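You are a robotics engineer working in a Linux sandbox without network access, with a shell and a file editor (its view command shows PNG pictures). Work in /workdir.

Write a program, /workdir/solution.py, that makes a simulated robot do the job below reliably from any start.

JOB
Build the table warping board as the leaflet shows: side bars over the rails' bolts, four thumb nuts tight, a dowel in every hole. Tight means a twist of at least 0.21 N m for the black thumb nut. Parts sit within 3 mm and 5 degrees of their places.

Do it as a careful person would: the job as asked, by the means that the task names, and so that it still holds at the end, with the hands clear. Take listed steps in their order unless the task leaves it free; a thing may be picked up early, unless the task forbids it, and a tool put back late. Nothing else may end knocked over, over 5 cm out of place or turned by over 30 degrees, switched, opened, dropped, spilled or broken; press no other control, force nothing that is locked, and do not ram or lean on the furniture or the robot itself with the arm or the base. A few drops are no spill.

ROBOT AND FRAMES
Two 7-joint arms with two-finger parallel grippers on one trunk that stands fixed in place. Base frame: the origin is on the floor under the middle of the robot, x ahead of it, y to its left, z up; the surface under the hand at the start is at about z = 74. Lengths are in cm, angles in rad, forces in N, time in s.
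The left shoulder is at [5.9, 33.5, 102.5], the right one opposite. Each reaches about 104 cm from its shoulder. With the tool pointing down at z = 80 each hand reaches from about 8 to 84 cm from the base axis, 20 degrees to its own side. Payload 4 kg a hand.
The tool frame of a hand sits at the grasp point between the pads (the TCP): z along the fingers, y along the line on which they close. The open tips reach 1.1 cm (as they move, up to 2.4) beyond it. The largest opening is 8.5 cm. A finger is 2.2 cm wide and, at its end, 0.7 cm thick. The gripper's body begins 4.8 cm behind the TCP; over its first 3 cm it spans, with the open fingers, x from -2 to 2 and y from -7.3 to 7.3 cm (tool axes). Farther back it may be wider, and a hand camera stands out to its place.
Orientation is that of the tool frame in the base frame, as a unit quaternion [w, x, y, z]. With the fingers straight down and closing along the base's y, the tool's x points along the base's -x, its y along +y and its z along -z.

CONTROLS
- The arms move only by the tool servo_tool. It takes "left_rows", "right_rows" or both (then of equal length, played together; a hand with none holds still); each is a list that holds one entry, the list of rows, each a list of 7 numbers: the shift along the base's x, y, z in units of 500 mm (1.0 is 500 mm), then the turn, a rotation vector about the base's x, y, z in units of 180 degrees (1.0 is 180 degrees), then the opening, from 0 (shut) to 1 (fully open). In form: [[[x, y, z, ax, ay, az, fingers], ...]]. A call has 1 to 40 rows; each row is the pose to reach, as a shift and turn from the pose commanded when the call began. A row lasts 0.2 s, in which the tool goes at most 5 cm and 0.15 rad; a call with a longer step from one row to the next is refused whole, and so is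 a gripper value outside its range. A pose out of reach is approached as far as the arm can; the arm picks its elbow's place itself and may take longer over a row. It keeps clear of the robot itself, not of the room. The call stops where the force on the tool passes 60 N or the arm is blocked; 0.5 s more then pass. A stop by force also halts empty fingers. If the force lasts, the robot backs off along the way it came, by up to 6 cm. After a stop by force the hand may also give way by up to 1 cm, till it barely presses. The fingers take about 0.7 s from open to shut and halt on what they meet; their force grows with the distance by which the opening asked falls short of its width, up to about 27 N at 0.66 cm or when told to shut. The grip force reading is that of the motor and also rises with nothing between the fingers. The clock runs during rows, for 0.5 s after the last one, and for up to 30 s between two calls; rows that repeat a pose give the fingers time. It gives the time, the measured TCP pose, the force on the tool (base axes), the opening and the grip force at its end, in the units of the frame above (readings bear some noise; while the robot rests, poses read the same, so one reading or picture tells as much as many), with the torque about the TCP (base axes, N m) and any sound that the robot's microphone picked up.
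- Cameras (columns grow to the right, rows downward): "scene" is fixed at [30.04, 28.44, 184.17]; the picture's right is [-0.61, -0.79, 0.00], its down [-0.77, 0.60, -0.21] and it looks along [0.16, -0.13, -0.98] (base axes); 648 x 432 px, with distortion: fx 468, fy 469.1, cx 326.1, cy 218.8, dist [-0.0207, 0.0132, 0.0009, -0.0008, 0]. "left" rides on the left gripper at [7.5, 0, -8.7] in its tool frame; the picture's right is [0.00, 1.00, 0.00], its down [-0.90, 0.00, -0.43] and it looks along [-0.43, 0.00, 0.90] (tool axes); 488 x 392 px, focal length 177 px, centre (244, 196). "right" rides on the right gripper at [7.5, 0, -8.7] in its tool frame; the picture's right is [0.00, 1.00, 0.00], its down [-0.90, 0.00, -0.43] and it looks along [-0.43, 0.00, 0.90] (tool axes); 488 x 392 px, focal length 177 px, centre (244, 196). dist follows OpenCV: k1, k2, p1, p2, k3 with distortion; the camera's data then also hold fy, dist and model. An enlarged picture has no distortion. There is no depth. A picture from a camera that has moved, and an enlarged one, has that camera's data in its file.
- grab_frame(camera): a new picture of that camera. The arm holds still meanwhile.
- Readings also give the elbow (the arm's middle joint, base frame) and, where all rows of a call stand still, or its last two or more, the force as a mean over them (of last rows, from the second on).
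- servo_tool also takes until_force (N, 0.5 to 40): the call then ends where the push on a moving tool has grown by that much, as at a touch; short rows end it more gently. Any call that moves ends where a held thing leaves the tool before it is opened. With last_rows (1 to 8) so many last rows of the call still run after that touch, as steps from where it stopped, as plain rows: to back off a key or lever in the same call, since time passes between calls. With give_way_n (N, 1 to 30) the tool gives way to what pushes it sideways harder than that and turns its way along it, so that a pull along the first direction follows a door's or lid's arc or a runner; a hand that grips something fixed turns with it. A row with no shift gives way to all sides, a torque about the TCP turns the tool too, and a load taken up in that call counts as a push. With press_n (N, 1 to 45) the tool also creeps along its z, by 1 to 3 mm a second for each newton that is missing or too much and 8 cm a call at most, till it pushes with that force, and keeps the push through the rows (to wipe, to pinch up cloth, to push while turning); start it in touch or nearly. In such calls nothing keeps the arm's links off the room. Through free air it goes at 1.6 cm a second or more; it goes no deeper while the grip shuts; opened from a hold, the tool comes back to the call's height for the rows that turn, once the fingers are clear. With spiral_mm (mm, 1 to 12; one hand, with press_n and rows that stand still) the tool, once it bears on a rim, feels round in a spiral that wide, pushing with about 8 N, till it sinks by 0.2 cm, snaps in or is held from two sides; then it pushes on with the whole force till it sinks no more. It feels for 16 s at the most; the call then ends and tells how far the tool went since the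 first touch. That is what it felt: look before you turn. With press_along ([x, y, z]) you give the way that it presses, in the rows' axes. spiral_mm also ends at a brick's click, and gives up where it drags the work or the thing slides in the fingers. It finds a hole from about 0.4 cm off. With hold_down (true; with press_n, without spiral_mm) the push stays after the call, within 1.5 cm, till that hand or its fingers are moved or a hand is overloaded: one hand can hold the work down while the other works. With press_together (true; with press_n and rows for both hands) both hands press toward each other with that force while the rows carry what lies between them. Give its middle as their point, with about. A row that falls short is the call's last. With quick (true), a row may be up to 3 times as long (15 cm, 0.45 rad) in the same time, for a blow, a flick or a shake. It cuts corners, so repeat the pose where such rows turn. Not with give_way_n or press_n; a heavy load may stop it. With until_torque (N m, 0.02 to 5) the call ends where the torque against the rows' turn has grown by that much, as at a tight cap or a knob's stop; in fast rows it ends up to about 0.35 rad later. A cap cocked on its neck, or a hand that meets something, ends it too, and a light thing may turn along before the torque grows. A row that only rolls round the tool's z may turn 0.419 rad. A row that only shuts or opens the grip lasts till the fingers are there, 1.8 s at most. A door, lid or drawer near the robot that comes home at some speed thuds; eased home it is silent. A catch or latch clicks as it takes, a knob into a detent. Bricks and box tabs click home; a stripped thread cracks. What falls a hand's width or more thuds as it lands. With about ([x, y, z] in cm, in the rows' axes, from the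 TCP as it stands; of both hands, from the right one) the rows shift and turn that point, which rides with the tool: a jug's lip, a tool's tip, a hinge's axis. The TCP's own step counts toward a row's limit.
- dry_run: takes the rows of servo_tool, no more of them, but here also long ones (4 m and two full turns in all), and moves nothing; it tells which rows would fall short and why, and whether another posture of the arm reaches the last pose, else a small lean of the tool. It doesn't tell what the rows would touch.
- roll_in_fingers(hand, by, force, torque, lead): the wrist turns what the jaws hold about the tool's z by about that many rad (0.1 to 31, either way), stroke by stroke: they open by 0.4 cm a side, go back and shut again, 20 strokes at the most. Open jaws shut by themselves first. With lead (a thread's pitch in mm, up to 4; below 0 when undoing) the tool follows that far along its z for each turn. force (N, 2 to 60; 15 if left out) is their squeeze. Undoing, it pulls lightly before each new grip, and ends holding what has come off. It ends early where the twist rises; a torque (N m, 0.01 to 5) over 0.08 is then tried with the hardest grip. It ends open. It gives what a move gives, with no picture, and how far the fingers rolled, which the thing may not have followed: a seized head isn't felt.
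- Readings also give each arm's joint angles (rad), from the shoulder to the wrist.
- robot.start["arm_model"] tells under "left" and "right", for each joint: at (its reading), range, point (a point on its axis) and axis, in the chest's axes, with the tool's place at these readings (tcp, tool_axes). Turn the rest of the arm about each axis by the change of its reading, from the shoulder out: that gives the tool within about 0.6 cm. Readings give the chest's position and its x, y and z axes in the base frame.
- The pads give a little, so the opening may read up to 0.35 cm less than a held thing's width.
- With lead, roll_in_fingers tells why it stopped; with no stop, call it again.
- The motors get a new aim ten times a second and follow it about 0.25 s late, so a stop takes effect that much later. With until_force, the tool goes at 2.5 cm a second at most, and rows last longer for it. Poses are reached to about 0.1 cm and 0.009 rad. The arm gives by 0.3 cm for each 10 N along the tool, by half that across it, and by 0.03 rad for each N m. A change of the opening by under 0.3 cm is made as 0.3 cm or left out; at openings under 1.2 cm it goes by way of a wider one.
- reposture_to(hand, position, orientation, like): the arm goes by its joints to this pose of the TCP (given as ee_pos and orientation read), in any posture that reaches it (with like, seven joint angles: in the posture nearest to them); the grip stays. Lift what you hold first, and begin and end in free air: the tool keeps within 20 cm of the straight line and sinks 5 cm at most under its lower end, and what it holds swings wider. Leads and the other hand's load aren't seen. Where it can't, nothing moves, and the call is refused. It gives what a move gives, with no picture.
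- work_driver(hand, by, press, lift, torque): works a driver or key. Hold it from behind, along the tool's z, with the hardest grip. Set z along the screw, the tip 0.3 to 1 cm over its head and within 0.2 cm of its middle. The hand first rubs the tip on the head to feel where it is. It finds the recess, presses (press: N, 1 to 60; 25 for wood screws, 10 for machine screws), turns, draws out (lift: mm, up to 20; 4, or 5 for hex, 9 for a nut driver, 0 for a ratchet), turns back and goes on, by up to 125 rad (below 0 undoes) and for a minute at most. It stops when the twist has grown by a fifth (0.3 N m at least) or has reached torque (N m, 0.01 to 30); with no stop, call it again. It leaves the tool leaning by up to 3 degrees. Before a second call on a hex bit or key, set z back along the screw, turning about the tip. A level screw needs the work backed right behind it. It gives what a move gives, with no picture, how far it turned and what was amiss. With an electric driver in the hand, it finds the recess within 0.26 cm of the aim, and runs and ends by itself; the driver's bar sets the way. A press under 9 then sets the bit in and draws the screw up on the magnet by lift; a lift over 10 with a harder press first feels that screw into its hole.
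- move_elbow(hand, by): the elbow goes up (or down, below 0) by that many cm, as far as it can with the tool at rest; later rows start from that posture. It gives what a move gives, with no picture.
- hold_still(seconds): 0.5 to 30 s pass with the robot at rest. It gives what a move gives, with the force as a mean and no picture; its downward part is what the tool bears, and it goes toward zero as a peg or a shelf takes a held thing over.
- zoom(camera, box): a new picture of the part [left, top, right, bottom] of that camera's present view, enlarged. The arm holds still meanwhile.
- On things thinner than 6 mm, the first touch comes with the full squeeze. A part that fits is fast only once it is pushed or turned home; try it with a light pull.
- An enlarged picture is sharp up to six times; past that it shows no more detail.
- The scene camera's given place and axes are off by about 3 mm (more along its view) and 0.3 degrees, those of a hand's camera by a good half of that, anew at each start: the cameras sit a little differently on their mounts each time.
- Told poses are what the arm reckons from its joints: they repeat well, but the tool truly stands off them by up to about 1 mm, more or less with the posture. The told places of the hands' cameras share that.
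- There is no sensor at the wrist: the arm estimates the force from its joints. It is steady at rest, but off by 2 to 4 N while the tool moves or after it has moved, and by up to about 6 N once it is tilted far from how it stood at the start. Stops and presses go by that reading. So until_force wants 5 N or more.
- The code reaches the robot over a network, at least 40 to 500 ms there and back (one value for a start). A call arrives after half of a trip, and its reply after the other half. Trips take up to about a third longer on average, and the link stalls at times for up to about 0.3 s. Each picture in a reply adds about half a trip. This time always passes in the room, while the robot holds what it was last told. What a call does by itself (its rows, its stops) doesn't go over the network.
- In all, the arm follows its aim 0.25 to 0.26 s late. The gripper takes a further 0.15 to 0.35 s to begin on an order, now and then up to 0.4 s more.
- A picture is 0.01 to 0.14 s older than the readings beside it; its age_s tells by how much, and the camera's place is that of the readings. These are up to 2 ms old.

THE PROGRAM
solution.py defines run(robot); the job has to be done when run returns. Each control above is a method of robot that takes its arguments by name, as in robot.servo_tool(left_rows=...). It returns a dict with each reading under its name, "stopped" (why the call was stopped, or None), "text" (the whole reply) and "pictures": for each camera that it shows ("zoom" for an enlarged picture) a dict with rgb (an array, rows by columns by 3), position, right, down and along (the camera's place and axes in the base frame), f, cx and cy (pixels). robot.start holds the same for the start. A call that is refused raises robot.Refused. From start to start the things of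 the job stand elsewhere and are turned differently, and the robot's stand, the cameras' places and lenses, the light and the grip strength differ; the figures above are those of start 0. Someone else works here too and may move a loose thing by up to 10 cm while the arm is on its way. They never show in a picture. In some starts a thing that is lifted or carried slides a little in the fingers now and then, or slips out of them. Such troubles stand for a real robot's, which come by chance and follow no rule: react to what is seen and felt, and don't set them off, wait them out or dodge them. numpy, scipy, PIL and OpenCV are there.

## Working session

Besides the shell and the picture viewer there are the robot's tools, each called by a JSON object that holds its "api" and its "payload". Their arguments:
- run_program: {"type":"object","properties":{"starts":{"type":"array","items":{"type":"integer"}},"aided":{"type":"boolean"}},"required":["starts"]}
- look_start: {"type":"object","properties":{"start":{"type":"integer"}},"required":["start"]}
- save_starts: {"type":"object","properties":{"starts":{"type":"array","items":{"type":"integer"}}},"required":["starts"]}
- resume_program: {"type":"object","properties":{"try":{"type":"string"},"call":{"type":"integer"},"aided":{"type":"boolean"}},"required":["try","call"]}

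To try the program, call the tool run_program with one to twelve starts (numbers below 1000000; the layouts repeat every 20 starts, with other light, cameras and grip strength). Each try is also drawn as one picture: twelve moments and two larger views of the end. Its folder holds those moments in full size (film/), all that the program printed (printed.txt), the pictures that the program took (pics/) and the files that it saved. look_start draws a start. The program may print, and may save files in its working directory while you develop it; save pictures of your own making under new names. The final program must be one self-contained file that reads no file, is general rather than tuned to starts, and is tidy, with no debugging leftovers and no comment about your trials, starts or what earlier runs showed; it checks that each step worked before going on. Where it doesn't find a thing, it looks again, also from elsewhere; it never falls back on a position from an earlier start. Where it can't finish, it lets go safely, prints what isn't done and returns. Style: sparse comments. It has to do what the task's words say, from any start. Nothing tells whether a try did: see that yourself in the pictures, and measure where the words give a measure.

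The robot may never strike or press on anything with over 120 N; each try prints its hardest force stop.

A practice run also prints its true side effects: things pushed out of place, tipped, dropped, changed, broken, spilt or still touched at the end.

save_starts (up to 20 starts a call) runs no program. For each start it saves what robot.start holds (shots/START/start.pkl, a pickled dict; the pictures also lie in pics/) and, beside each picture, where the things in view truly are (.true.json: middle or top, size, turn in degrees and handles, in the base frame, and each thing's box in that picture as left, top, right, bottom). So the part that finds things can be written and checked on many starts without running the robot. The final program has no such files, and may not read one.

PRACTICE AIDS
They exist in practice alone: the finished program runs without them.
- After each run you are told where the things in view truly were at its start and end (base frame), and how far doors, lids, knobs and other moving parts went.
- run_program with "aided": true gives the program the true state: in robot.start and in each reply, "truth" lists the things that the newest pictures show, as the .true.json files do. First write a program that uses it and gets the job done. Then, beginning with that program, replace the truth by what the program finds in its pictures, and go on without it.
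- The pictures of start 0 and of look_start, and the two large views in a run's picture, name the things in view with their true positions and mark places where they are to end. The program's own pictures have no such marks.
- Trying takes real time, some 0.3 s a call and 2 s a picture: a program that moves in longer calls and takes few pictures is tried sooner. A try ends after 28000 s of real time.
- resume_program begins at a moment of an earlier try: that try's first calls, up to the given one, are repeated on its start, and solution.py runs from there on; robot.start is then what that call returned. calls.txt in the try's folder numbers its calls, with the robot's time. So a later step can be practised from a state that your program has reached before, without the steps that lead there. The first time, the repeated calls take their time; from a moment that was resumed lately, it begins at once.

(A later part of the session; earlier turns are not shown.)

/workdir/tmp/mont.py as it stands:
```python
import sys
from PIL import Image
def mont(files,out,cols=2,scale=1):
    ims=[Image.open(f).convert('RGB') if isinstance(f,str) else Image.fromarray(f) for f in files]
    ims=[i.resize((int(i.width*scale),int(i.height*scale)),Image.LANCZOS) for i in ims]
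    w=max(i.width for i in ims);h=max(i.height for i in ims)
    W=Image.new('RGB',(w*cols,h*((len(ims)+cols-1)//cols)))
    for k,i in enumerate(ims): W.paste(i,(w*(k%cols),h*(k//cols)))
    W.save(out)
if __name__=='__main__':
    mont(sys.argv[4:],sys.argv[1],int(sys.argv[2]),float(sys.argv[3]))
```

```bash
cd /workdir && ./lg 028_start12 | awk '/DOWEL/{f=1} f' | head -90
```

```text
DOWEL left [ 50.56 -14.91  85.8 ] [132.54   0.  ] 166.19491994171514
in rack [-0.02 -0.11  0.04] [-0.31  0.21  0.05] [1. 1. 1.]
in hand [ 0.09 -0.07  0.79] [0.1  0.02 0.79] [0.61 1.   1.  ]
carry 20 [88.7, 88.7, 88.7, 88.7, 88.6, 88.6, 88.6, 88.6, 88.6, 88.6, 88.6, 88.6, 88.6, 88.6, 88.6, 88.6, 88.6, 88.6, 88.6, 88.6]
in hand [-0.9  -0.04  2.19] [ 0.41 -0.01  2.32] [0.74 0.28 0.75]
hole [-0.   -0.03  0.  ] 1.0
settled 1 0.055
dowel down -0.8090528369509855
pushed -0.7790528369509844
stands [-0.49 -0.14  0.13] [-1.21  0.23  0.16] [0.75 1.   0.35]
TROUBLE the dowel does not stand in its hole
frame True [55.37, 11.42, 74.08] -89.96 ('foot', [-0.03, -23.83], 0.01) ('right', [15.95, -11.92], 0.29) ('left', [-16.0, -11.94], 0.07)
stands [-0.02 -0.26  0.35] [-1.09  0.17  0.41] [0.44 0.43 0.18]
tops [0.79 0.79 0.72 0.63 0.63 0.63 0.62 0.61 0.59 0.55 0.49]
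rack 11 [[46.0, -14.8], [46.0, -19.4], [50.6, -19.4], [46.0, -24.0], [55.0, -14.8], [46.0, -28.4], [55.0, -19.2], [50.6, -28.2], [50.6, -24.0], [55.0, -28.2], [55.2, -23.6]]
fallen? [np.float32(1.0), np.float32(0.0), np.float32(0.0), np.float32(0.0)]
fallen [44.45 21.49 74.56] [55.03 21.51 77.56] [1. 1. 1.]
STATE 423
fallen [44.43 21.5  74.57] [55.01 21.53 77.6 ] [1. 1. 1.]
to hole right 2.8 [45.69 21.5  76.7   3.14  0.9   0.  ] 113.33169695362933
lies [ 0.02 -0.   -0.21] [ 0.   -0.   -0.15] [1. 1. 1.]
at fallen 0.052113500971984195
in hand [-0.17  0.02  0.21] [ 0.03 -0.02 -0.07] [0.67 1.   1.  ]
carry 31 [78.6, 78.7, 79.0, 79.4, 79.9, 80.4, 80.9, 81.4, 81.9, 82.4, 82.9, 83.3, 83.7, 84.1, 84.5, 84.9, 85.2, 85.6, 85.9, 86.2, 86.4, 86.7, 86.8, 87.0, 87.1, 87.2, 87.2, 87.3, 87.3, 87.3, 87.2]
in hand [-0.06  0.01  0.1 ] [ 0.03 -0.03 -0.02] [0.   0.   0.08]
TROUBLE the dowel cannot be made out in the fingers
frame True [55.4, 11.44, 74.06] -89.95 ('foot', [-0.04, -23.84], -0.03) ('right', [15.96, -11.93], 0.27) ('left', [-16.0, -11.94], 0.12)
stands [-0.59  0.77  0.68] [-0.56  0.77  0.68] [0.   0.   0.49]
tops [0.79 0.78 0.72 0.69 0.68 0.63 0.61 0.61 0.6  0.58 0.57]
rack 11 [[46.0, -19.4], [45.8, -14.8], [50.6, -19.4], [46.0, -23.8], [50.6, -23.8], [54.8, -14.8], [46.0, -28.2], [50.6, -28.2], [54.8, -19.4], [55.0, -23.8], [55.0, -28.2]]
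fallen? [np.float32(0.01), np.float32(0.0), np.float32(0.0), np.float32(0.0)]
fallen? [np.float32(0.08), np.float32(0.04), np.float32(0.01), np.float32(0.0)]
fallen? [np.float32(0.04), np.float32(0.0)]
fallen? [np.float32(0.29), np.float32(0.29), np.float32(0.28), np.float32(0.2)]
fallen [61.62 60.91 86.89] [59.45 65.5  77.13] [0.25 0.12 0.2 ]
fallen [61.65 61.12 86.83] [59.46 65.51 76.99] [0.19 0.1  0.26]
fallen? []
fallen? [np.float32(0.23), np.float32(0.23), np.float32(0.15), np.float32(0.06)]
fallen [55.03 58.36 84.98] [55.35 62.92 74.98] [0.27 0.33 0.23]
fallen [55.87 60.1  83.71] [55.47 63.27 73.19] [0.38 0.5  0.26]
fallen? []
fallen? [np.float32(0.07), np.float32(0.06), np.float32(0.05), np.float32(0.05)]
fallen? [np.float32(0.12), np.float32(0.1), np.float32(0.06), np.float32(0.05)]
fallen [ 44.14 -30.04  75.06] [ 46.07 -28.23  85.74] [0.15 0.78 1.  ]
fallen? [np.float32(0.18), np.float32(0.15), np.float32(0.08), np.float32(0.04)]
fallen [ 44.23 -30.49  76.2 ] [ 44.22 -19.49  76.23] [0.48 0.57 0.97]
fallen [ 52.19 -21.7   75.33] [ 50.38 -19.32  85.92] [0.37 0.58 1.  ]
fallen? [np.float32(0.22), np.float32(0.2), np.float32(0.18), np.float32(0.1)]
fallen [57.64 62.61 73.2 ] [56.34 64.89 83.88] [0.27 0.93 0.62]
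fallen [61.74 63.01 76.26] [58.93 65.43 86.62] [0.51 0.54 0.97]
fallen? [np.float32(0.15), np.float32(0.13), np.float32(0.1), np.float32(0.08)]
fallen [ 46.12 -24.04  85.49] [ 45.84 -19.85  75.32] [0.21 0.82 0.58]
fallen [ 46.01 -23.95  85.92] [ 44.12 -19.49  76.04] [0.05 1.   0.49]
STATE 608
DOWEL left [ 54.85 -14.8   85.8 ] [135.25   0.  ] 166.2148318523728
in rack [ 0.19 -0.2   0.05] [-0.09  0.08  0.05] [1. 1. 1.]
in hand [ 0.1  -0.04  0.84] [0.11 0.01 0.84] [0.64 1.   1.  ]
carry 20 [88.8, 88.8, 88.8, 88.8, 90.1, 90.1, 90.1, 90.1, 88.7, 88.7, 88.7, 88.7, 88.7, 88.7, 88.7, 88.7, 88.7, 88.7, 88.7, 88.7]
in hand [-0.87 -0.03  2.15] [ 0.43 -0.02  2.28] [0.54 0.   0.86]
hole [ 0.03 -0.06  0.  ] 1.0
settled 0 0.042
dowel down -0.8922969040100128
pushed -0.8322969040100106
stands [-0.5  -0.2  -0.04] [-1.5   0.3   0.02] [0.81 1.   0.35]
TROUBLE the dowel does not stand in its hole
frame True [55.37, 11.41, 74.05] -89.92 ('foot', [-0.04, -23.85], 0.01) ('right', [15.95, -11.94], 0.28) ('left', [-16.02, -11.94], 0.05)
stands [-0.74 -0.29  0.17] [-1.34  0.19  0.19] [0.49 0.4  0.  ]
tops [0.78 0.71 0.7  0.69 0.67 0.62 0.62 0.61 0.59 0.57]
rack 10 [[46.0, -14.8], [46.2, -19.4], [50.6, -19.4], [46.0, -23.8], [50.6, -23.8], [46.0, -28.4], [55.0, -19.2], [50.6, -28.2], [55.0, -23.8], [55.0, -28.2]]
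fallen? [np.float32(1.0), np.float32(0.06), np.float32(0.0), np.float32(0.0)]
fallen [44.23 21.08 74.56] [54.82 21.57 77.48] [1. 1. 1.]
STATE 655
fallen [44.24 21.09 74.55] [54.84 21.57 77.48] [1. 1. 1.]
to hole right 2.8 [47.61 21.24 77.24  3.19  0.9   0.  ] 113.33001714466533
lies [ 0.01 -0.05 -0.15] [ 0.   -0.04 -0.11] [1. 1. 1.]
at fallen -0.03996800446469706
in hand [-0.06 -0.03  0.24] [ 0.18 -0.   -0.08] [0.62 1.   1.  ]
carry 32 [79.0, 79.0, 79.0, 79.3, 79.6, 80.0, 80.4, 80.7, 81.1, 81.4, 81.8, 82.1, 82.4, 82.7, 82.9, 83.2, 83.5, 83.8, 84.0, 84.2, 84.4, 84.6, 84.8, 84.9, 85.0, 85.1, 85.1, 85.1, 85.1, 85.1, 85.1, 85.1
in hand [-0.14  0.01  0.18] [ 0.03 -0.   -0.04] [0. 0. 1.]
TROUBLE the dowel cannot be made out in the fingers
frame True [55.4, 11.43, 74.05] -89.97 ('foot', [-0.03, -23.84], -0.0) ('right', [15.95, -11.93], 0.31) ('left', [-16.01, -11.94], 0.1)
stands [-0.1   0.66  0.11] [-0.6   0.9   0.13] [0.   0.   0.08]
tops [0.8  0.78 0.7  0.69 0.67 0.63 0.62 0.6  0.57 0.55]
rack 10 [[45.8, -14.8], [46.0, -19.4], [50.4, -19.4], [46.0, -24.0], [50.4, -23.8], [46.0, -28.4], [54.8, -19.2], [50.4, -28.2], [55.0, -23.8], [55.0, -28.2]]
fallen? [np.float32(0.01), np.float32(0.0), np.float32(0.0), np.float32(0.0)]
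fallen? [np.float32(0.07), np.float32(0.05), np.float32(0.04), np.float32(0.02)]
fallen? [np.float32(0.05)]
fallen? [np.float32(0.3), np.float32(0.29), np.float32(0.19), np.float32(0.19)]
fallen [59.52 60.54 84.6 ] [59.73 66.36 75.27] [0.12 0.33 0.94]
fallen [58.95 58.92 84.71] [57.89 63.96 74.98] [0.44 0.33 0.59]
```

```bash
cd /workdir && W=230 ./lg 028_start16 | head -120
```

```text
tops [0.69 0.69 0.68 0.68 0.68 0.67 0.66 0.65 0.63 0.63 0.63 0.57]
rack 12 [[39.8, -19.8], [39.6, -15.2], [39.6, -10.6], [44.2, -19.6], [39.6, -24.2], [44.2, -24.2], [44.2, -10.6], [44.4, -15.2], [48.8, -24.2], [48.6, -15.2], [48.6, -19.6], [48.6, -10.6]]
nut? [ 43.76 -28.21  75.8 ] 1.5764911
nut? [ 26.85 -19.87  75.8 ] 1.4363354
nut? [ 32.05 -18.47  75.8 ] 1.4365493
nut? [29.87 -7.28 75.8 ] 1.5139347
located right [38.484, 55.803, 75.036] 1.3 0.003
calib 28 [-0.15  0.03  0.26 -0.    0.    0.    0.07 -0.19 -0.31 -0.  ] 0.03874052940519226
located head [49.235, 16.79, 74.162] -88.32 0.001
site [49.23 16.79 74.16] -88.32071693259054
located head [49.276, 16.715, 74.191] -88.33 0.002
located foot [38.856, 41.671, 74.712] 1.24 0.001
shows 1.0
carry 38 [79.3, 79.3, 79.2, 79.2, 79.2, 79.2, 82.1, 82.1, 82.1, 82.1, 82.1, 82.1, 80.7, 80.7, 80.6, 80.6, 80.6, 80.6, 80.6, 80.6, 80.6, 80.6, 80.6, 80.6, 80.6, 80.6, 80.6, 79.3, 79.3, 79.3, 79.3, 79.3, 79.3, 79.3, 79.3, 79.3, 79.3
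held 0.9038461538461539 [-0.   -0.04 -0.03] 0.004987144941845886
settled 1 0.029
down -0.07115574038302269
frame True [49.27, 16.75, 74.14] -88.33 ('foot', [0.04, -23.96], 0.1)
located right [38.704, 48.67, 74.726] 1.24 0.001
shows 1.0
carry 34 [79.3, 79.3, 79.3, 79.3, 79.3, 79.3, 79.3, 79.3, 79.3, 80.7, 82.1, 82.1, 82.1, 82.1, 82.1, 82.1, 80.7, 80.7, 80.7, 80.7, 80.7, 80.7, 80.7, 80.7, 80.7, 80.7, 82.1, 82.1, 82.1, 82.1, 82.1, 82.1, 82.1, 82.1]
held 0.9473684210526315 [ 0.01 -0.03  0.02] 0.004707364506691105
settled 1 0.017
down -0.015522352566509301
frame True [49.31, 16.79, 74.15] -88.15 ('foot', [-0.03, -23.96], 0.04) ('right', [15.94, -11.94], -0.11)
located left [38.517, 55.692, 74.738] 1.22 0.002
shows 1.0
carry 20 [79.3, 79.3, 79.3, 79.3, 79.3, 79.3, 79.3, 79.3, 79.3, 79.3, 79.3, 79.3, 79.3, 82.0, 82.0, 82.0, 82.0, 82.0, 82.0, 82.0]
held 0.9473684210526315 [ 0.06 -0.03 -0.01] 0.007627243923045032
settled 1 0.035
down -0.04841149449494536
frame True [49.24, 16.73, 74.22] -88.27 ('foot', [-0.0, -23.96], 0.12) ('right', [15.98, -11.91], 0.05) ('left', [-16.06, -11.96], -0.02)
STATE 95
located right [37.831, 0.408, 74.157] 1.82 0.001
calib 28 [-0.05 -0.02  0.36  0.   -0.    0.    0.11  0.09 -0.13  0.  ] 0.018166112938548692
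tops [0.69 0.69 0.68 0.68 0.67 0.65 0.65 0.65 0.62 0.61 0.6  0.6 ]
rack 12 [[44.2, -19.6], [39.6, -15.2], [39.6, -19.8], [39.6, -10.6], [44.2, -15.2], [44.0, -24.2], [44.0, -10.6], [39.6, -24.2], [48.6, -24.0], [48.4, -15.2], [48.6, -19.6], [48.4, -10.6]]
STATE 119
frame True [49.33, 16.82, 74.17] -88.28 ('foot', [-0.01, -23.97], 0.09) ('right', [15.98, -11.91], 0.04) ('left', [-16.06, -11.96], -0.02)
nut 1 [ 43.78 -28.11  75.71] 0.93
nut 2 [ 43.76 -28.12  75.68] 0.072 0.88
plan right 3.4 [ 43.76 -29.29  76.69] [270.    34.38   0.  ] 0.6 234.04018994518222 [37.51 10.46 74.17]
nut 3 [-0.01 -0.05 -0.02] 1.0
carry 21 [89.2, 89.4, 89.4, 89.4, 89.4, 89.4, 89.4, 89.4, 89.4, 89.4, 89.4, 89.4, 86.3, 86.3, 84.6, 83.9, 80.1, 80.1, 80.1, 78.8, 78.8]
nut 1 [37.56 10.59 75.69] 1.0
nut 2 [37.56 10.61 75.66] 0.043 0.88
plan left 4.2 [37.56 10.61 76.92] [150.   0.   0.] 0 143.38111412250106 None
nut 3 [ 0.02 -0.14  0.02] 0.9696969696969697
carry 8 [78.9, 78.9, 78.9, 79.9, 80.3, 80.3, 81.7, 81.7]
in hand [0.03 0.03 0.  ] 0.002 1.0 [-1.64  1.15  3.7 ]
bolt [-0.1  -0.08  0.  ] 0.89
settled 0 0.025
nut down -0.33288179119012673
in hand [-0.02 -0.    0.03] 0.004 1.0 [-0.01 -0.    2.1 ]
nut 1 [49.72  0.81 78.68] 0.83
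nut 2 [49.73  0.82 78.74] 0.013 0.84
on bolt [-0.12 -0.02  2.17]
rolled 5.1 5.1 0 [-0.02  0.04 -0.02]
rolled 5.1 10.2 0 [-0.03 -0.04 -0.15]
rolled 5.1 15.3 0 [-0.1  -0.02 -0.14]
rolled 5.1 20.4 0 [ 0.04  0.1  -0.35]
rolled 5.1 25.5 0 [ 0.03  0.06 -0.41]
rolled 5.1 30.6 0 [-0.02 -0.06 -0.49]
rolled 5.1 35.7 0 [-0.03 -0.02 -0.54]
rolled 3.11 38.8 1 [-0.03  0.11 -0.52]
rolled 5.1 43.9 0 [-0.02 -0.   -0.55]
rolled 0.56 44.9 1 [-0.03  0.16 -0.75]
rolled 5.1 50.0 0 [-0.11 -0.03 -0.64]
rolled 0.85 51.0 1 [ 0.04  0.07 -0.77]
rolled 5.1 56.1 0 [-0.01  0.01 -0.65]
rolled 5.1 61.2 0 [-0.13  0.1  -0.65]
rolled 5.1 66.3 0 [-0.11 -0.04 -0.71]
TROUBLE a thumb nut does not come tight
nut? [49.29  0.98 75.8 ] 2.3294954
STATE 205
frame True [49.65, 17.0, 74.2] -90.07 ('foot', [0.38, -24.02], 0.37) ('right', [16.17, -11.92], 0.62) ('left', [-15.74, -12.06], 1.0)
nut 1 [49.59  0.97 78.03] 0.84
nut 2 [49.6   0.97 78.17] 0.006 0.87
plan left 4.2 [49.6   0.97 79.43] [150.   0.   0.] 0 143.38169116539268 None
nut 3 [-0.   -0.07 -0.04] 0.94
carry 3 [81.6, 81.6, 81.6]
in hand [-0.02  0.03 -0.06] 0.105 1.0 [-1.57  1.11  3.64]
bolt [0.3  0.57 0.  ] 0.08
TROUBLE the bolt is not where it was
nut? [47.76  2.41 75.8 ] 2.351193
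STATE 231
frame False [49.65, 17.0, 74.2] -90.07 ('foot', [0.38, -24.02], 0.37) ('right', [16.17, -11.92], 0.62) ('left', [-15.74, -12.06], 1.0)
frame True [48.4, 18.29, 74.16] -91.08 ('foot', [0.38, -23.86], 0.11) ('right', [16.17, -11.92], 0.61) ('left', [-15.78, -11.95], 1.08)
nut 1 [48.06  2.22 78.04] 0.86
nut 2 [48.04  2.22 78.11] 0.002 0.89
plan left 4.2 [48.04  2.22 79.36] [150.   0.   0.] 0 143.52148686010014 None
nut 3 [ 0.03 -0.02 -0.01] 0.94
carry 3 [81.6, 81.6, 81.6]
TROUBLE the load is not in the fingers
nut? [48.05  2.26 75.8 ] 2.412605
STATE 253
frame True [48.6, 18.14, 74.18] -91.17 ('foot', [0.35, -23.98], 0.43) ('right', [16.16, -11.93], 0.62) ('left', [-15.81, -12.06], 1.11)
nut 1 [48.22  2.09 78.03] 0.85
nut 2 [48.24  2.11 78.08] 0.008 0.87
plan left 4.2 [48.24  2.11 79.73] [150.   0.   0.] 0 143.5032403249189 None
nut 3 [ 0.05 -0.06  0.02] 0.98
carry 3 [82.1, 82.1, 82.1]
in hand [ 0.    0.03 -0.04] 0.109 1.0 [-1.58  1.15  3.68]
bolt [0.27 0.64 0.  ] 0.08
TROUBLE the bolt is not where it was
nut? [46.59  3.47 75.8 ] 2.4190354
STATE 279
frame False [48.6, 18.14, 74.18] -91.17 ('foot', [0.35, -23.98], 0.43) ('right', [16.16, -11.93], 0.62) ('left', [-15.81, -12.06], 1.11)
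frame True [47.49, 19.35, 74.17] -92.39 ('foot', [0.38, -23.86], 0.12) ('right', [16.17, -11.92], 0.62) ('left', [-15.8, -11.95], 1.18)
nut 1 [46.77  3.29 78.03] 0.85
nut 2 [46.75  3.29 78.09] 0.008 0.88
plan left 4.2 [46.75  3.29 79.35] [150.   0.   0.] 0 143.6304798887289 None
nut 3 [ 0.01 -0.06 -0.01] 0.9494949494949495
carry 3 [81.6, 81.6, 81.6]
in hand [-0.04  0.03 -0.03] 0.109 1.0 [-1.57  1.03  3.74]
bolt [0.23 0.48 0.  ] 0.09
TROUBLE the bolt is not where it was
nut? [45.23  4.56 75.8 ] 2.423705
STATE 307
frame False [47.49, 19.35, 74.17] -92.39 ('foot', [0.38, -23.86], 0.12) ('right', [16.17, -11.92], 0.62) ('left', [-15.8, -11.95], 1.18)
```

```bash
cd /workdir && awk '/on bolt/{f=1} f' runs/028_start16/log.txt | head -75 | cut -c1-330
```

```text
on bolt [-0.12 -0.02  2.17]
  [308] l [49.71  0.86 81.86] [211.9  -0.1  -0.1] F [-0.7  0.2  0.9] M [-0.3, -0.22, -0.15] w 4.25 j [ 0.7  0.8  0.   1.5 -0.   0.9 -1.2] 
  [310] l [49.7   0.84 80.07] [211.9  -0.1  -0.1] F [0.3 0.3 1.5] M [-0.26, 0.04, -0.13] w 4.25 j [ 0.7  0.8  0.   1.5 -0.   0.9 -1.2] 
  [311] l [49.72  0.83 80.12] [211.9  -0.1  -0. ] F [0.2 0.2 1.5] M [-0.25, 0.02, -0.1] w 4.25 j [ 0.7  0.8  0.   1.5 -0.   0.9 -1.2] 
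  [333] l [49.71  0.86 80.08] [100.   0.   0.] F [0.6 1.2 0.4] M [-0.44, 0.0, -0.05] w 3.92 j [ 0.4  0.9 -0.4  1.5  0.4  0.9  0.5]  fingers rolled: 5.096 strokes: 3
rolled 5.1 5.1 0 [-0.02  0.04 -0.02]
  [336] l [49.77  0.81 80.01] [212.3  -0.    0.1] F [ 0.9 -0.2  0.2] M [-0.14, 0.19, -0.14] w 4.25 j [ 0.7  0.8  0.1  1.5 -0.1  0.9 -1.1] 
  [358] l [49.7   0.78 79.95] [99.7  0.   0.4] F [-0.2  0.6  0.2] M [-0.37, -0.15, -0.12] w 4.2 j [ 0.4  0.8 -0.4  1.5  0.3  0.9  0.5]  fingers rolled: 5.096 strokes: 3
rolled 5.1 10.2 0 [-0.03 -0.04 -0.15]
  [362] l [49.7   0.73 79.96] [212.3  -0.2  -0.3] F [-0.3  0.4 -0.3] M [-0.1, -0.13, -0.29] w 4.2 j [ 0.7  0.8  0.2  1.5 -0.2  0.9 -1.1] 
  [383] l [49.63  0.8  79.96] [100.4  -0.3  -0. ] F [0.5 1.1 0.2] M [-0.39, 0.26, -0.25] w 3.92 j [ 0.5  0.8 -0.3  1.5  0.3  0.9  0.5]  fingers rolled: 5.096 strokes: 3
rolled 5.1 15.3 0 [-0.1  -0.02 -0.14]
  [387] l [49.79  0.87 79.81] [212.2  -0.    0.1] F [-0.2  0.6  2.9] M [-0.34, 0.03, -0.08] w 4.25 j [ 0.7  0.8  0.2  1.5 -0.2  0.9 -1.1] 
  [409] l [49.77  0.92 79.75] [100.    0.2   0. ] F [ 0.1  0.2 -0.8] M [-0.36, -0.13, -0.22] w 4.2 j [ 0.5  0.8 -0.3  1.5  0.3  0.9  0.5]  fingers rolled: 5.096 strokes: 3
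rolled 5.1 20.4 0 [ 0.04  0.1  -0.35]
  [412] l [49.68  0.86 79.71] [212.2   0.1  -0.2] F [ 0.1 -0.3  0.9] M [-0.19, -0.1, -0.04] w 4.2 j [ 0.8  0.8  0.2  1.5 -0.2  0.9 -1. ] 
  [434] l [49.76  0.88 79.69] [100.3  -0.2   0.1] F [-0.3 -0.7  1.2] M [-0.14, -0.08, -0.14] w 3.92 j [ 0.5  0.8 -0.3  1.5  0.3  0.9  0.5]  fingers rolled: 5.096 strokes: 3
rolled 5.1 25.5 0 [ 0.03  0.06 -0.41]
  [438] l [49.77  0.76 79.68] [212.   -0.1  -0. ] F [-0.3 -0.8  0.3] M [0.03, -0.01, -0.22] w 4.25 j [ 0.8  0.8  0.2  1.5 -0.2  0.9 -1. ] 
  [460] l [49.71  0.76 79.61] [99.7 -0.   0.2] F [-0.5  0.3  0.6] M [-0.16, -0.07, -0.15] w 4.2 j [ 0.5  0.8 -0.3  1.5  0.3  0.9  0.6]  fingers rolled: 5.096 strokes: 3
rolled 5.1 30.6 0 [-0.02 -0.06 -0.49]
  [463] l [49.79  0.87 79.57] [212.4   0.    0. ] F [-0.8  0.8  1.2] M [-0.35, -0.19, -0.06] w 4.2 j [ 0.8  0.8  0.2  1.5 -0.2  0.9 -1. ] 
  [485] l [49.7   0.8  79.56] [100.1  -0.1  -0.1] F [-1.1  0.   0.7] M [-0.13, -0.13, -0.05] w 3.92 j [ 0.5  0.8 -0.3  1.5  0.3  0.9  0.5]  fingers rolled: 5.096 strokes: 3
rolled 5.1 35.7 0 [-0.03 -0.02 -0.54]
  [489] l [49.71  0.85 79.5 ] [211.9  -0.3   0.2] F [-0.5  0.9  0.7] M [-0.26, -0.05, -0.01] w 4.25 j [ 0.8  0.8  0.2  1.5 -0.2  0.9 -1. ] 
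  [507] l [49.7   0.93 79.58] [90.  -0.2  0. ] F [ 0.2 -0.2  0.7] M [-0.19, 0.01, -0.1] w 4.25 j [ 0.4  0.8 -0.3  1.5  0.3  0.9  0.7] the twist at the wrist rose to the torque asked for fingers rolled: 3.107 strokes: 3 stopped: the twist at the wrist rose to the torque asked for
rolled 3.11 38.8 1 [-0.03  0.11 -0.52]
  [510] l [49.73  0.78 79.47] [212.3   0.    0.3] F [-0.2  0.   0.1] M [-0.1, 0.0, -0.17] w 4.25 j [ 0.8  0.8  0.2  1.5 -0.2  0.9 -1. ] 
  [537] l [49.71  0.82 79.55] [100.6   0.   -0.2] F [-0.3 -0.1  1.5] M [-0.31, 0.01, -0.12] w 4.2 j [ 0.5  0.8 -0.3  1.5  0.3  0.9  0.5]  fingers rolled: 5.096 strokes: 3
rolled 5.1 43.9 0 [-0.02 -0.   -0.55]
  [540] l [49.73  0.86 79.39] [212.   -0.1  -0. ] F [1.2 0.9 0.7] M [-0.27, 0.11, -0.13] w 4.15 j [ 0.8  0.8  0.2  1.5 -0.2  0.9 -1. ] 
  [556] l [49.7   0.98 79.35] [219.8  -0.2   0.3] F [-0.8  0.5  1.1] M [-0.13, -0.26, 0.02] w 4.12 j [ 0.8  0.8  0.2  1.5 -0.2  0.9 -1.1] the twist at the wrist rose to the torque asked for fingers rolled: 0.559 strokes: 2 stopped: the twist at the wrist rose to the torque asked for
rolled 0.56 44.9 1 [-0.03  0.16 -0.75]
  [557] l [49.74  0.83 79.39] [212.   0.   0.] F [-0.6  1.8  2.1] M [-0.42, -0.08, -0.04] w 4.12 j [ 0.8  0.8  0.2  1.5 -0.2  0.9 -1. ] 
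  [584] l [49.62  0.79 79.46] [100.8  -0.   -0.4] F [0.  0.2 0.5] M [-0.25, 0.02, -0.07] w 4.08 j [ 0.5  0.8 -0.3  1.5  0.3  0.9  0.5]  fingers rolled: 5.096 strokes: 3
rolled 5.1 50.0 0 [-0.11 -0.03 -0.64]
  [587] l [49.68  0.82 79.35] [212.   -0.1   0.3] F [-0.2  0.6  2.2] M [-0.35, -0.06, -0.15] w 4.08 j [ 0.8  0.8  0.2  1.5 -0.2  0.8 -1. ] 
  [602] l [49.77  0.89 79.33] [217.9  -0.2   0.3] F [-1.   0.5  0.2] M [-0.38, -0.24, -0.16] w 4.12 j [ 0.8  0.8  0.2  1.5 -0.2  0.9 -1.1] the twist at the wrist rose to the torque asked for fingers rolled: 0.855 strokes: 2 stopped: the twist at the wrist rose to the torque asked for
rolled 0.85 51.0 1 [ 0.04  0.07 -0.77]
  [603] l [49.77  0.8  79.42] [212.    0.1  -0.2] F [ 0.8 -0.5  1.1] M [-0.14, -0.02, 0.01] w 4.12 j [ 0.8  0.8  0.2  1.5 -0.2  0.9 -1. ] 
  [628] l [49.72  0.83 79.45] [100.6   0.   -0.3] F [-0.9 -0.8  0.9] M [-0.12, -0.15, 0.1] w 4.12 j [ 0.5  0.8 -0.3  1.5  0.3  0.9  0.5]  fingers rolled: 5.096 strokes: 3
rolled 5.1 56.1 0 [-0.01  0.01 -0.65]
  [631] l [49.68  0.84 79.35] [211.9   0.   -0.1] F [-0.1 -0.9  0.3] M [0.04, 0.15, -0.06] w 4.12 j [ 0.8  0.8  0.2  1.5 -0.2  0.9 -1. ] 
  [657] l [49.6   0.92 79.45] [100.7  -0.2  -0.1] F [ 0.  -0.2  1. ] M [-0.07, 0.07, -0.17] w 4.0 j [ 0.5  0.8 -0.3  1.5  0.3  0.9  0.5]  fingers rolled: 5.096 strokes: 3
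rolled 5.1 61.2 0 [-0.13  0.1  -0.65]
  [661] l [49.77  0.81 79.3 ] [211.9   0.1   0.1] F [0.4 0.2 1.6] M [-0.18, 0.08, -0.04] w 4.33 j [ 0.8  0.8  0.2  1.5 -0.2  0.9 -1. ] 
  [687] l [49.62  0.78 79.39] [100.6  -0.2  -0.3] F [-0.1  0.6  0.6] M [-0.18, -0.08, -0.07] w 4.0 j [ 0.5  0.8 -0.3  1.5  0.3  0.9  0.5]  fingers rolled: 5.096 strokes: 3
rolled 5.1 66.3 0 [-0.11 -0.04 -0.71]
  [688] l [49.66  0.86 82.45] [100.6  -0.1  -0.3] F [1.  0.2 1. ] M [-0.22, 0.22, -0.04] w 4.33 j [ 0.5  0.8 -0.3  1.5  0.3  0.9  0.5] 
TROUBLE a thumb nut does not come tight
  [690] l [49.59  0.85 90.56] [100.6  -0.1  -0.3] F [ 0.1  1.7 -0.1] M [-0.43, -0.06, -0.08] w 4.33 j [ 0.5  0.7 -0.3  1.4  0.2  1.1  0.6] 
  [694] l [ 46.73   0.88 107.97] [180.3   0.2  -0.1] F [-0.5  0.1 -1.2] M [-0.2, -0.06, 0.0] w 8.53 j [ 0.6  0.5 -0.   1.1  0.   1.6 -0.7] 
  view 56
nut? [49.29  0.98 75.8 ] 2.3294954
  view 57
  view 58
  view 59
STATE 205
  [697] l [ 33.79  16.4  103.56] [181.7   0.3   0.1] F [-0.7  0.4  0.2] M [-0.23, -0.16, -0.15] w 8.53 j [ 0.5  0.1 -0.   1.8  0.   1.2 -0.6] 
  view 60
frame True [49.65, 17.0, 74.2] -90.07 ('foot', [0.38, -24.02], 0.37) ('right', [16.17, -11.92], 0.62) ('left', [-15.74, -12.06], 1.0)
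  [700] l [44.86  4.4  91.33] [143.3  -0.3  -0. ] F [0.  0.7 1.3] M [-0.26, 0.08, -0.3] w 8.53 j [ 0.5  0.5 -0.1  1.6  0.1  1.  -0.1] 
  view 61
nut 1 [49.59  0.97 78.03] 0.84
  [703] l [43.71 12.88 91.38] [143.3   0.1   0.1] F [ 0.9 -1.1  0.7] M [0.0, 0.19, -0.02] w 8.53 j [ 0.4  0.4 -0.1  1.8  0.1  0.9  0.1] 
  view 62
nut 2 [49.6   0.97 78.17] 0.006 0.87
  view 63
plan left 4.2 [49.6   0.97 79.43] [150.   0.   0.] 0 143.38169116539268 None
  [707] l [49.58  0.91 82.45] [150.1   0.    0.1] F [-1.1  0.2  1.1] M [-0.14, -0.3, -0.1] w 4.2 j [ 0.6  0.8 -0.1  1.5  0.1  0.9 -0.2] 
  view 64
nut 3 [-0.   -0.07 -0.04] 0.94
  [709] l [49.55  0.87 80.96] [150.1   0.    0.1] F [0.  0.1 1.9] M [-0.24, -0.12, -0.15] w 4.2 j [ 0.6  0.8 -0.1  1.5  0.1  0.9 -0.2] 
  [711] l [49.62  0.86 79.33] [150.1   0.    0.1] F [0.  0.6 2.1] M [-0.26, 0.0, -0.14] w 4.2 j [ 0.6  0.8 -0.1  1.5  0.1  0.8 -0.2] 
  [713] l [49.63  0.88 79.38] [150.1   0.    0.1] F [-0.1  1.3  3.3] M [-0.08, 0.03, -0.26] w 2.8 j [ 0.6  0.8 -0.1  1.5  0.1  0.8 -0.2] 
```

```bash
cd /workdir && awk '/DOWEL/{f=1} f' runs/028_start12/log.txt | head -42 | cut -c1-230; cat tmp/mm.py; cat tmp/util.py
```

```text
DOWEL left [ 50.56 -14.91  85.8 ] [132.54   0.  ] 166.19491994171514
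  [1392] l [ 50.54 -14.91  90.65] [132.6  -0.2   0.1] F [-0.3 -0.3 -1. ] M [-0.18, -0.02, -0.09] w 2.81 j [ 0.7  1.  -0.2  0.8  0.2  1.4 -0.1] 
  view 96
in rack [-0.02 -0.11  0.04] [-0.31  0.21  0.05] [1. 1. 1.]
  [1394] l [ 50.44 -14.97  88.79] [132.7  -0.1   0. ] F [0.7 0.9 1. ] M [-0.29, -0.03, -0.08] w 2.81 j [ 0.7  1.  -0.2  0.8  0.2  1.4 -0.1] 
  [1397] l [ 50.53 -14.97  85.17] [132.7  -0.1   0. ] F [-0.6  0.1  0.7] M [-0.16, -0.15, -0.09] w 2.81 j [ 0.7  1.  -0.2  0.9  0.2  1.3 -0.1] 
  [1398] l [ 50.46 -15.03  85.17] [132.7  -0.1   0. ] F [-0.3 -0.1  0.4] M [-0.04, -0.22, -0.14] w 1.21 j [ 0.7  1.  -0.2  0.9  0.2  1.3 -0.1] 
  [1399] l [ 50.47 -15.04  87.98] [132.7  -0.1   0. ] F [-0.9 -0.8 -0.4] M [-0.01, -0.17, -0.02] w 1.21 j [ 0.7  1.  -0.2  0.8  0.2  1.4 -0.1] 
  view 97
in hand [ 0.09 -0.07  0.79] [0.1  0.02 0.79] [0.61 1.   1.  ]
carry 20 [88.7, 88.7, 88.7, 88.7, 88.6, 88.6, 88.6, 88.6, 88.6, 88.6, 88.6, 88.6, 88.6, 88.6, 88.6, 88.6, 88.6, 88.6, 88.6, 88.6]
  [1400] l [ 50.48 -15.    88.69] [132.7  -0.1   0. ] F [-0.4 -1.1 -1.4] M [-0.14, -0.19, -0.05] w 1.21 j [ 0.7  1.  -0.2  0.8  0.2  1.4 -0.1] 
  [1405] l [54.36 21.69 88.62] [166.3   2.3   0.5] F [-1.  -0.3 -0.1] M [-0.16, -0.37, -0.12] w 1.21 j [ 0.1  0.6 -0.1  1.6  0.1  0.9 -0.1] 
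  [1406] l [54.25 21.72 89.09] [166.3   2.2   0.4] F [-0.3 -0.5 -0.1] M [-0.04, -0.16, -0.08] w 1.21 j [ 0.1  0.6 -0.1  1.6  0.1  0.9 -0.1] 
  view 98
in hand [-0.9  -0.04  2.19] [ 0.41 -0.01  2.32] [0.74 0.28 0.75]
hole [-0.   -0.03  0.  ] 1.0
  [1407] l [54.5  21.67 90.23] [166.3   9.4   0.5] F [-1.6 -0.1 -0.9] M [-0.03, -0.39, -0.17] w 1.21 j [ 0.1  0.5 -0.1  1.7  0.1  0.8 -0.1] 
  [1408] l [54.51 21.63 90.16] [166.2   9.3   0.5] F [-0.5 -0.6 -0.3] M [-0.06, -0.28, 0.0] w 1.21 j [ 0.1  0.5 -0.1  1.7  0.1  0.8 -0.1] 
settled 1 0.055
  [1410] l [54.5  21.65 87.17] [166.3   9.3   0.5] F [-0.8 -0.6 -0.1] M [-0.21, -0.3, -0.01] w 1.21 j [ 0.1  0.5 -0.1  1.8  0.1  0.7 -0.1] 
dowel down -0.8090528369509855
  [1411] l [54.5  21.65 87.2 ] [166.3   9.4   0.5] F [-0.8 -0.5  0. ] M [-0.21, -0.3, -0.03] w 1.21 j [ 0.1  0.5 -0.1  1.8  0.1  0.7 -0.1] 
pushed -0.7790528369509844
  [1413] l [54.5  21.65 87.2 ] [166.3   9.4   0.5] F [-0.9 -0.5  0. ] M [-0.21, -0.3, -0.02] w 2.77 j [ 0.1  0.5 -0.1  1.8  0.1  0.7 -0.1] 
  [1414] l [54.46 21.64 92.74] [166.3   9.4   0.5] F [-0.8 -0.4 -1.3] M [-0.15, -0.39, -0.14] w 2.77 j [ 0.1  0.5 -0.1  1.7  0.1  0.8 -0. ] 
  view 99
stands [-0.49 -0.14  0.13] [-1.21  0.23  0.16] [0.75 1.   0.35]
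TROUBLE the dowel does not stand in its hole
  [1417] l [ 39.92  11.36 103.5 ] [179.8   0.    0.3] F [-0.6  0.1 -0.2] M [-0.12, -0.2, 0.03] w 8.5 j [ 0.4  0.2 -0.2  1.6  0.   1.3 -0.6] 
  view 100
frame True [55.37, 11.42, 74.08] -89.96 ('foot', [-0.03, -23.83], 0.01) ('right', [15.95, -11.92], 0.29) ('left', [-16.0, -11.94], 0.07)
  [1420] l [ 53.81  21.72 100.52] [165.9  -0.3   0. ] F [-1.  -1.2 -0.2] M [-0.03, -0.1, -0.03] w 8.5 j [ 0.2  0.5 -0.1  1.4  0.1  1.3 -0. ] 
  view 101
  [1422] l [ 44.52  16.88 100.5 ] [166.   -0.3   0. ] F [ 0.2  0.1 -0.6] M [-0.12, -0.09, -0.12] w 8.5 j [ 0.3  0.3 -0.2  1.6  0.   1.2 -0.2] 
  view 102
  [1424] l [ 47.81  30.41 100.45] [165.9  -0.2   0. ] F [-0.4 -0.6 -0.7] M [-0.15, -0.23, -0.12] w 8.5 j [ 0.   0.3 -0.1  1.6  0.   1.2  0.2] 
  view 103
stands [-0.02 -0.26  0.35] [-1.09  0.17  0.41] [0.44 0.43 0.18]
  [1427] l [ 31.94  59.99 108.03] [180.2   0.3   0.1] F [-0.3  1.2 -2.3] M [-0.31, -0.26, -0.03] w 8.5 j [-0.6  0.1  0.3  1.6 -0.   1.4  0.9] 
  [1430] r [ 48.99 -21.85 104.86] [195.2  -0.1   0.1] F [-0.2  1.9 -0.4] M [-0.18, 0.17, 0.14] w 8.5 j [ 0.5  0.3  0.4  1.5 -0.1  1.4  0.1] 
  view 104
import sys
from util import *
ims=[]
cols=int(sys.argv[1]); sc=float(sys.argv[2])
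for a in sys.argv[3:]:
    r,i=a.split(':')
    for k in i.split(','):
        im=u8(view(r,int(k)).rgb); im=cv2.resize(im,None,fx=sc,fy=sc,interpolation=cv2.INTER_AREA); cv2.putText(im,f'{r}:{k}',(5,15),0,0.5,(255,255,0)); ims.append(im)
mont(ims,'/workdir/tmp/m.png',cols)
import pickle,glob,sys,numpy as np,cv2
sys.path.insert(0,'/workdir/tmp')
from mont import mont
import importlib.util,types
S=types.ModuleType('S')
exec(''.join(open(f).read() for f in sorted(glob.glob('/workdir/src/[a-y]_*.py'))),S.__dict__)
S.log=print
np.set_printoptions(suppress=True,precision=3,linewidth=180)
def rdir(n):
    n=str(n); r,_,s=n.partition('.')
    return sorted(glob.glob(f'/workdir/runs/{int(r):03d}_'+(f'start{s}' if s else '*')))[0]
def load(f):
    v=S.View.__new__(S.View); v.__dict__.update(pickle.load(open(f,'rb'))); v.rgb=v.rgb.astype(np.float32); return v
def view(n,i): return load(glob.glob(rdir(n)+f'/v{i:03d}*.pkl')[0])
def views(n,ids=None):
    fs=sorted(glob.glob(rdir(n)+'/v[0-9]*.pkl'))
    return [load(f) for i,f in enumerate(fs) if ids is None or i in ids]
def u8(x): return np.clip(np.nan_to_num(x),0,255).astype(np.uint8)
if __name__=='__main__':
    n=sys.argv[1]; ids=[int(a) for a in sys.argv[3:]]
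    ims=[]
    for i in ids:
        im=u8(view(n,i).rgb); cv2.putText(im,str(i),(5,15),0,0.5,(255,255,0)); ims.append(im)
    mont(ims,'/workdir/tmp/m.png',int(sys.argv[2]))
```

```bash
cd /workdir/tmp && python3 mm.py 4 1.0 28.12:96,97,98,99 28.15:96,97,98,99 && cd .. && awk '/DOWEL/{f=1} f' runs/028_start15/log.txt | grep -v '^  \[' | head -22 | cut -c1-200
```

```text
DOWEL left [48.56 -5.92 85.8 ] [137.4   0. ] 179.41709883211672
  view 111
in rack [-0.    0.15  0.04] [-0.34  0.45  0.05] [0.42 1.   1.  ]
  view 112
in hand [ 0.17 -0.02  0.86] [0.11 0.04 0.86] [0.28 1.   1.  ]
TROUBLE the dowel cannot be made out in the fingers
  view 113
frame True [53.96, 22.98, 74.09] -89.83 ('foot', [-0.01, -23.9], -0.15) ('right', [15.96, -12.06], 0.27) ('left', [-15.98, -11.95], 0.33)
  view 114
  view 115
  view 116
stands [0.12 0.02 0.63] [ 0.02 -0.02  0.63] [0. 0. 0.]
  view 117
  view 118
  view 119
tops [0.79 0.78 0.77 0.77 0.67 0.66 0.66 0.63 0.62 0.61 0.59 0.59]
rack 12 [[39.6, -5.7], [39.6, -10.3], [44.2, -10.3], [44.0, -5.7], [48.4, -5.7], [39.6, -14.9], [44.2, -14.9], [48.6, -10.3], [44.2, -19.1], [39.6, -19.3], [48.6, -14.7], [48.6, -19.1]]
STATE 451
DOWEL left [48.36 -5.72 85.8 ] [137.41   0.  ] 179.4198668801965
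  view 120
in rack [0.12 0.02 0.04] [-0.16  0.27  0.05] [0.33 1.   1.  ]
TROUBLE the dowel has moved
```

View /workdir/tmp/m.png

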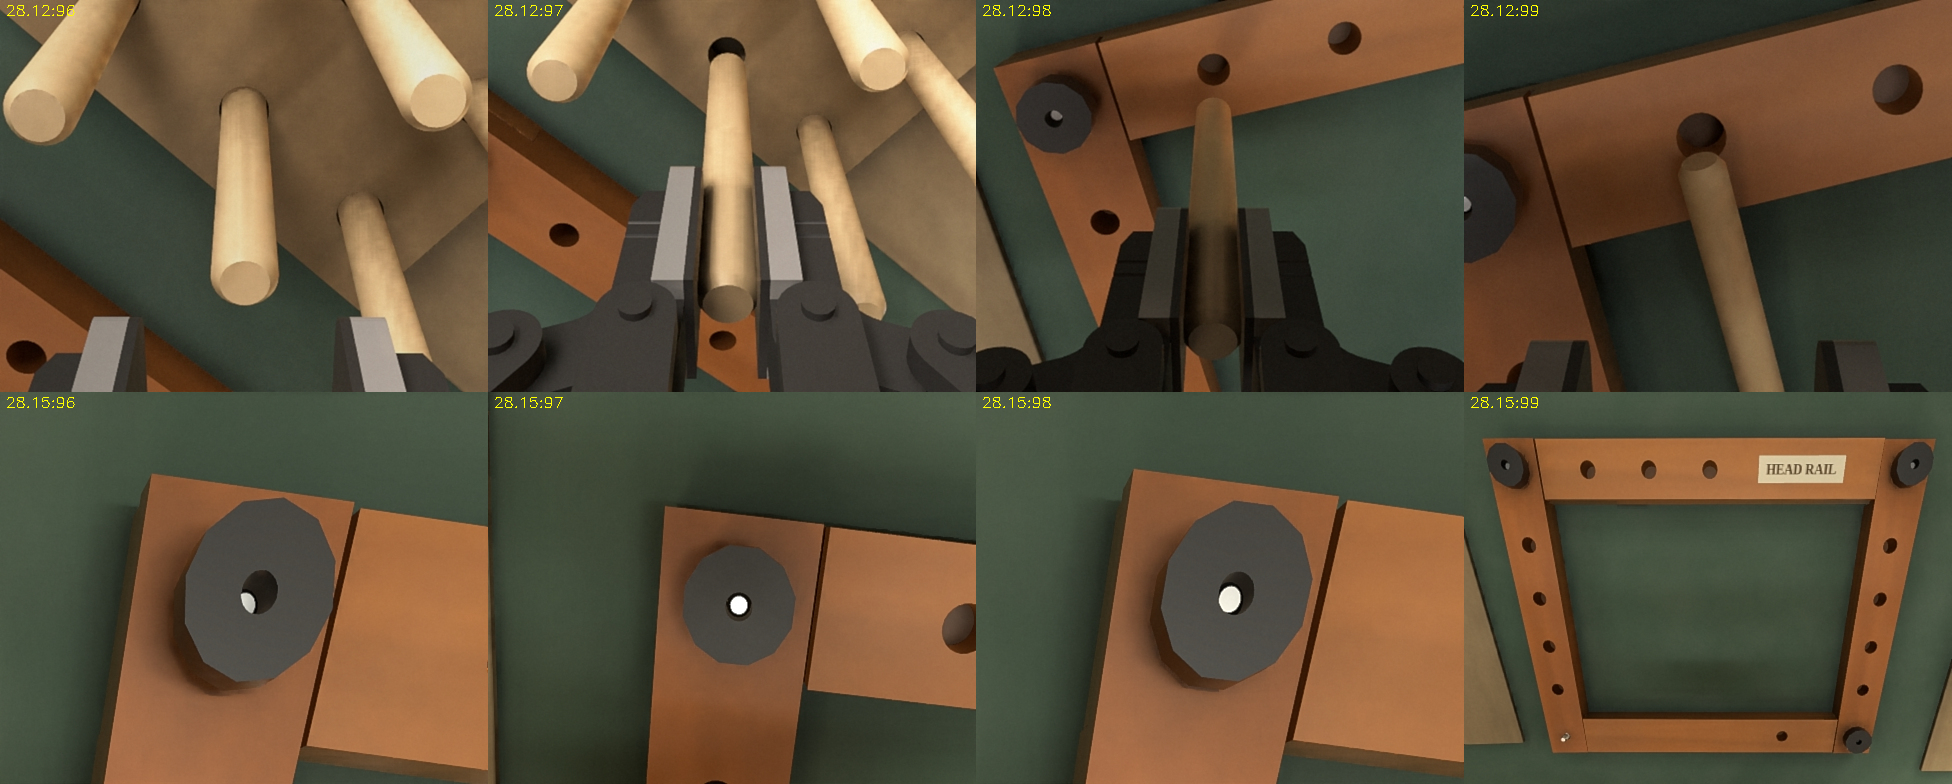

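```bash
cd /workdir && cat bak/e_dowels_026.py; sed -n 1,200p bak/src_026/j_dowels.py | grep -n "def see" -A22; for r in 026_start0 026_start13 026_start7 027_start1 027_start2; do echo $r; ./lg $r | awk '/DOWEL/{f=1} f' | grep "in hand" | head -30; done | cut -c1-110 | awk 'NR%2==1' | head -70
```

```text
DOWEL_LENGTH, DOWEL_RADIUS, HOLE_DEPTH, RACK_FOOT = 11.0, 0.6, 1.8, 0.8
DOWEL_SKIN = np.vstack([radius * circle(36) + height * UP
                        for radius, height in ((0.46, 0), (0.6, 0.3), (0.6, 10.7), (0.46, 11))])


def spot_dowels(views, centre, half):
    """Tops of standing dowels at the height of the centre: pale spots on which the views agree."""
    step = 0.12
    grid = plane_grid(centre, half, step)
    scores = []
    for view in views:
        rgb = view.sample(grid)
        seen = ring_mean(np.isfinite(rgb[..., 0]) & view.in_front(grid), 0, 1.1 / step) > 0.99
        rgb = np.nan_to_num(rgb)
        light, disc = blurred(paleness(rgb), 1.0), ring_mean(rgb, 0, 0.4 / step)
        birch = (redness(disc) > -0.1) & (redness(disc) < 0.33) & (disc[..., 0] > 1.02 * disc[..., 2])
        rise = paleness(disc) - np.sort(shifted_round(light, 0.95 / step, 16), 0)[8:11].mean(0)
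        scores.append(np.where(seen, rise * birch, np.inf))
    score = np.where(np.isfinite(scores).sum(0) >= 2, np.min(scores, 0), 0)
    cells = peaks(blurred(score, 1.5), 0.07, 29)
    return grid[cells], score[cells]


def dowel_edges(view, pose):
    return outline(view, pose(DOWEL_SKIN), 0.4)


def outline_match(view, pose):
    """How clearly the picture has edges along a dowel's sides, lower end and upper end (each up to 1)."""
    points, normals = dowel_edges(view, pose)
    steps = colour_steps(tint(blurred(view.rgb, 0.8)), view.project(points), normals, np.arange(-5.0, 5.5))
    edges = np.minimum(steps[:, 3:-3].max(1) / 0.3, 1)
    heights = pose.inverse()(points)[:, 2]
    lower, upper = heights < 0.31, heights > DOWEL_LENGTH - 0.31
    return np.array([edges[part].mean() if part.any() else 0.0 for part in (~lower & ~upper, lower, upper)])


def fit_dowel(views, pose, shift, tilt, reaches=(0.25, 0.12, 0.07)):
    """Refines a dowel's pose (origin at its lower end), given how far off its upper end and its lean may be."""
    upper = Pose.flat((DOWEL_LENGTH - 1.5) * UP, 0)
    freedom = np.r_[np.broadcast_to(shift, 3), np.broadcast_to(tilt, 2), 0.001]
    found, _ = fit_body(views, lambda view, at: dowel_edges(view, at * upper.inverse()), pose * upper, freedom, reaches)
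    return found * upper.inverse()
026_start0
in hand [-0.03 -0.01  0.19] [-0.1  -0.01 11.19] [0.98 0.89 0.96]
in hand [ 0.05  0.01 -0.04] [ 0.02  0.06 10.96] [0.99 0.74 1.  ]
in hand [-0.04 -0.04  0.1 ] [-0.05 -0.04 11.1 ] [1.   0.77 0.99]
in hand [-0.06 -0.02  0.15] [-0.11  0.01 11.15] [1.   0.94 0.98]
026_start7
in hand [0.04 0.02 0.02] [-0.04  0.07 11.02] [0.95 0.63 1.  ]
in hand [-0.01  0.    0.09] [-0.12  0.03 11.09] [0.98 0.68 1.  ]
in hand [ 0.01 -0.04  0.01] [-0.06 -0.03 11.01] [0.98 0.96 1.  ]
in hand [0.04 0.   0.05] [-0.07  0.06 11.05] [0.96 0.72 1.  ]
in hand [ 0.07 -0.02 -0.14] [ 0.16 -0.03 10.86] [0.98 0.95 1.  ]
in hand [ 0.03 -0.   -0.16] [ 0.08 -0.01 10.84] [0.96 0.86 1.  ]
in hand [ 0.03 -0.02 -0.13] [ 0.09 -0.04 10.87] [1. 1. 1.]
in hand [ 0.05  0.01 -0.22] [ 0.2  -0.03 10.78] [1. 1. 1.]
```

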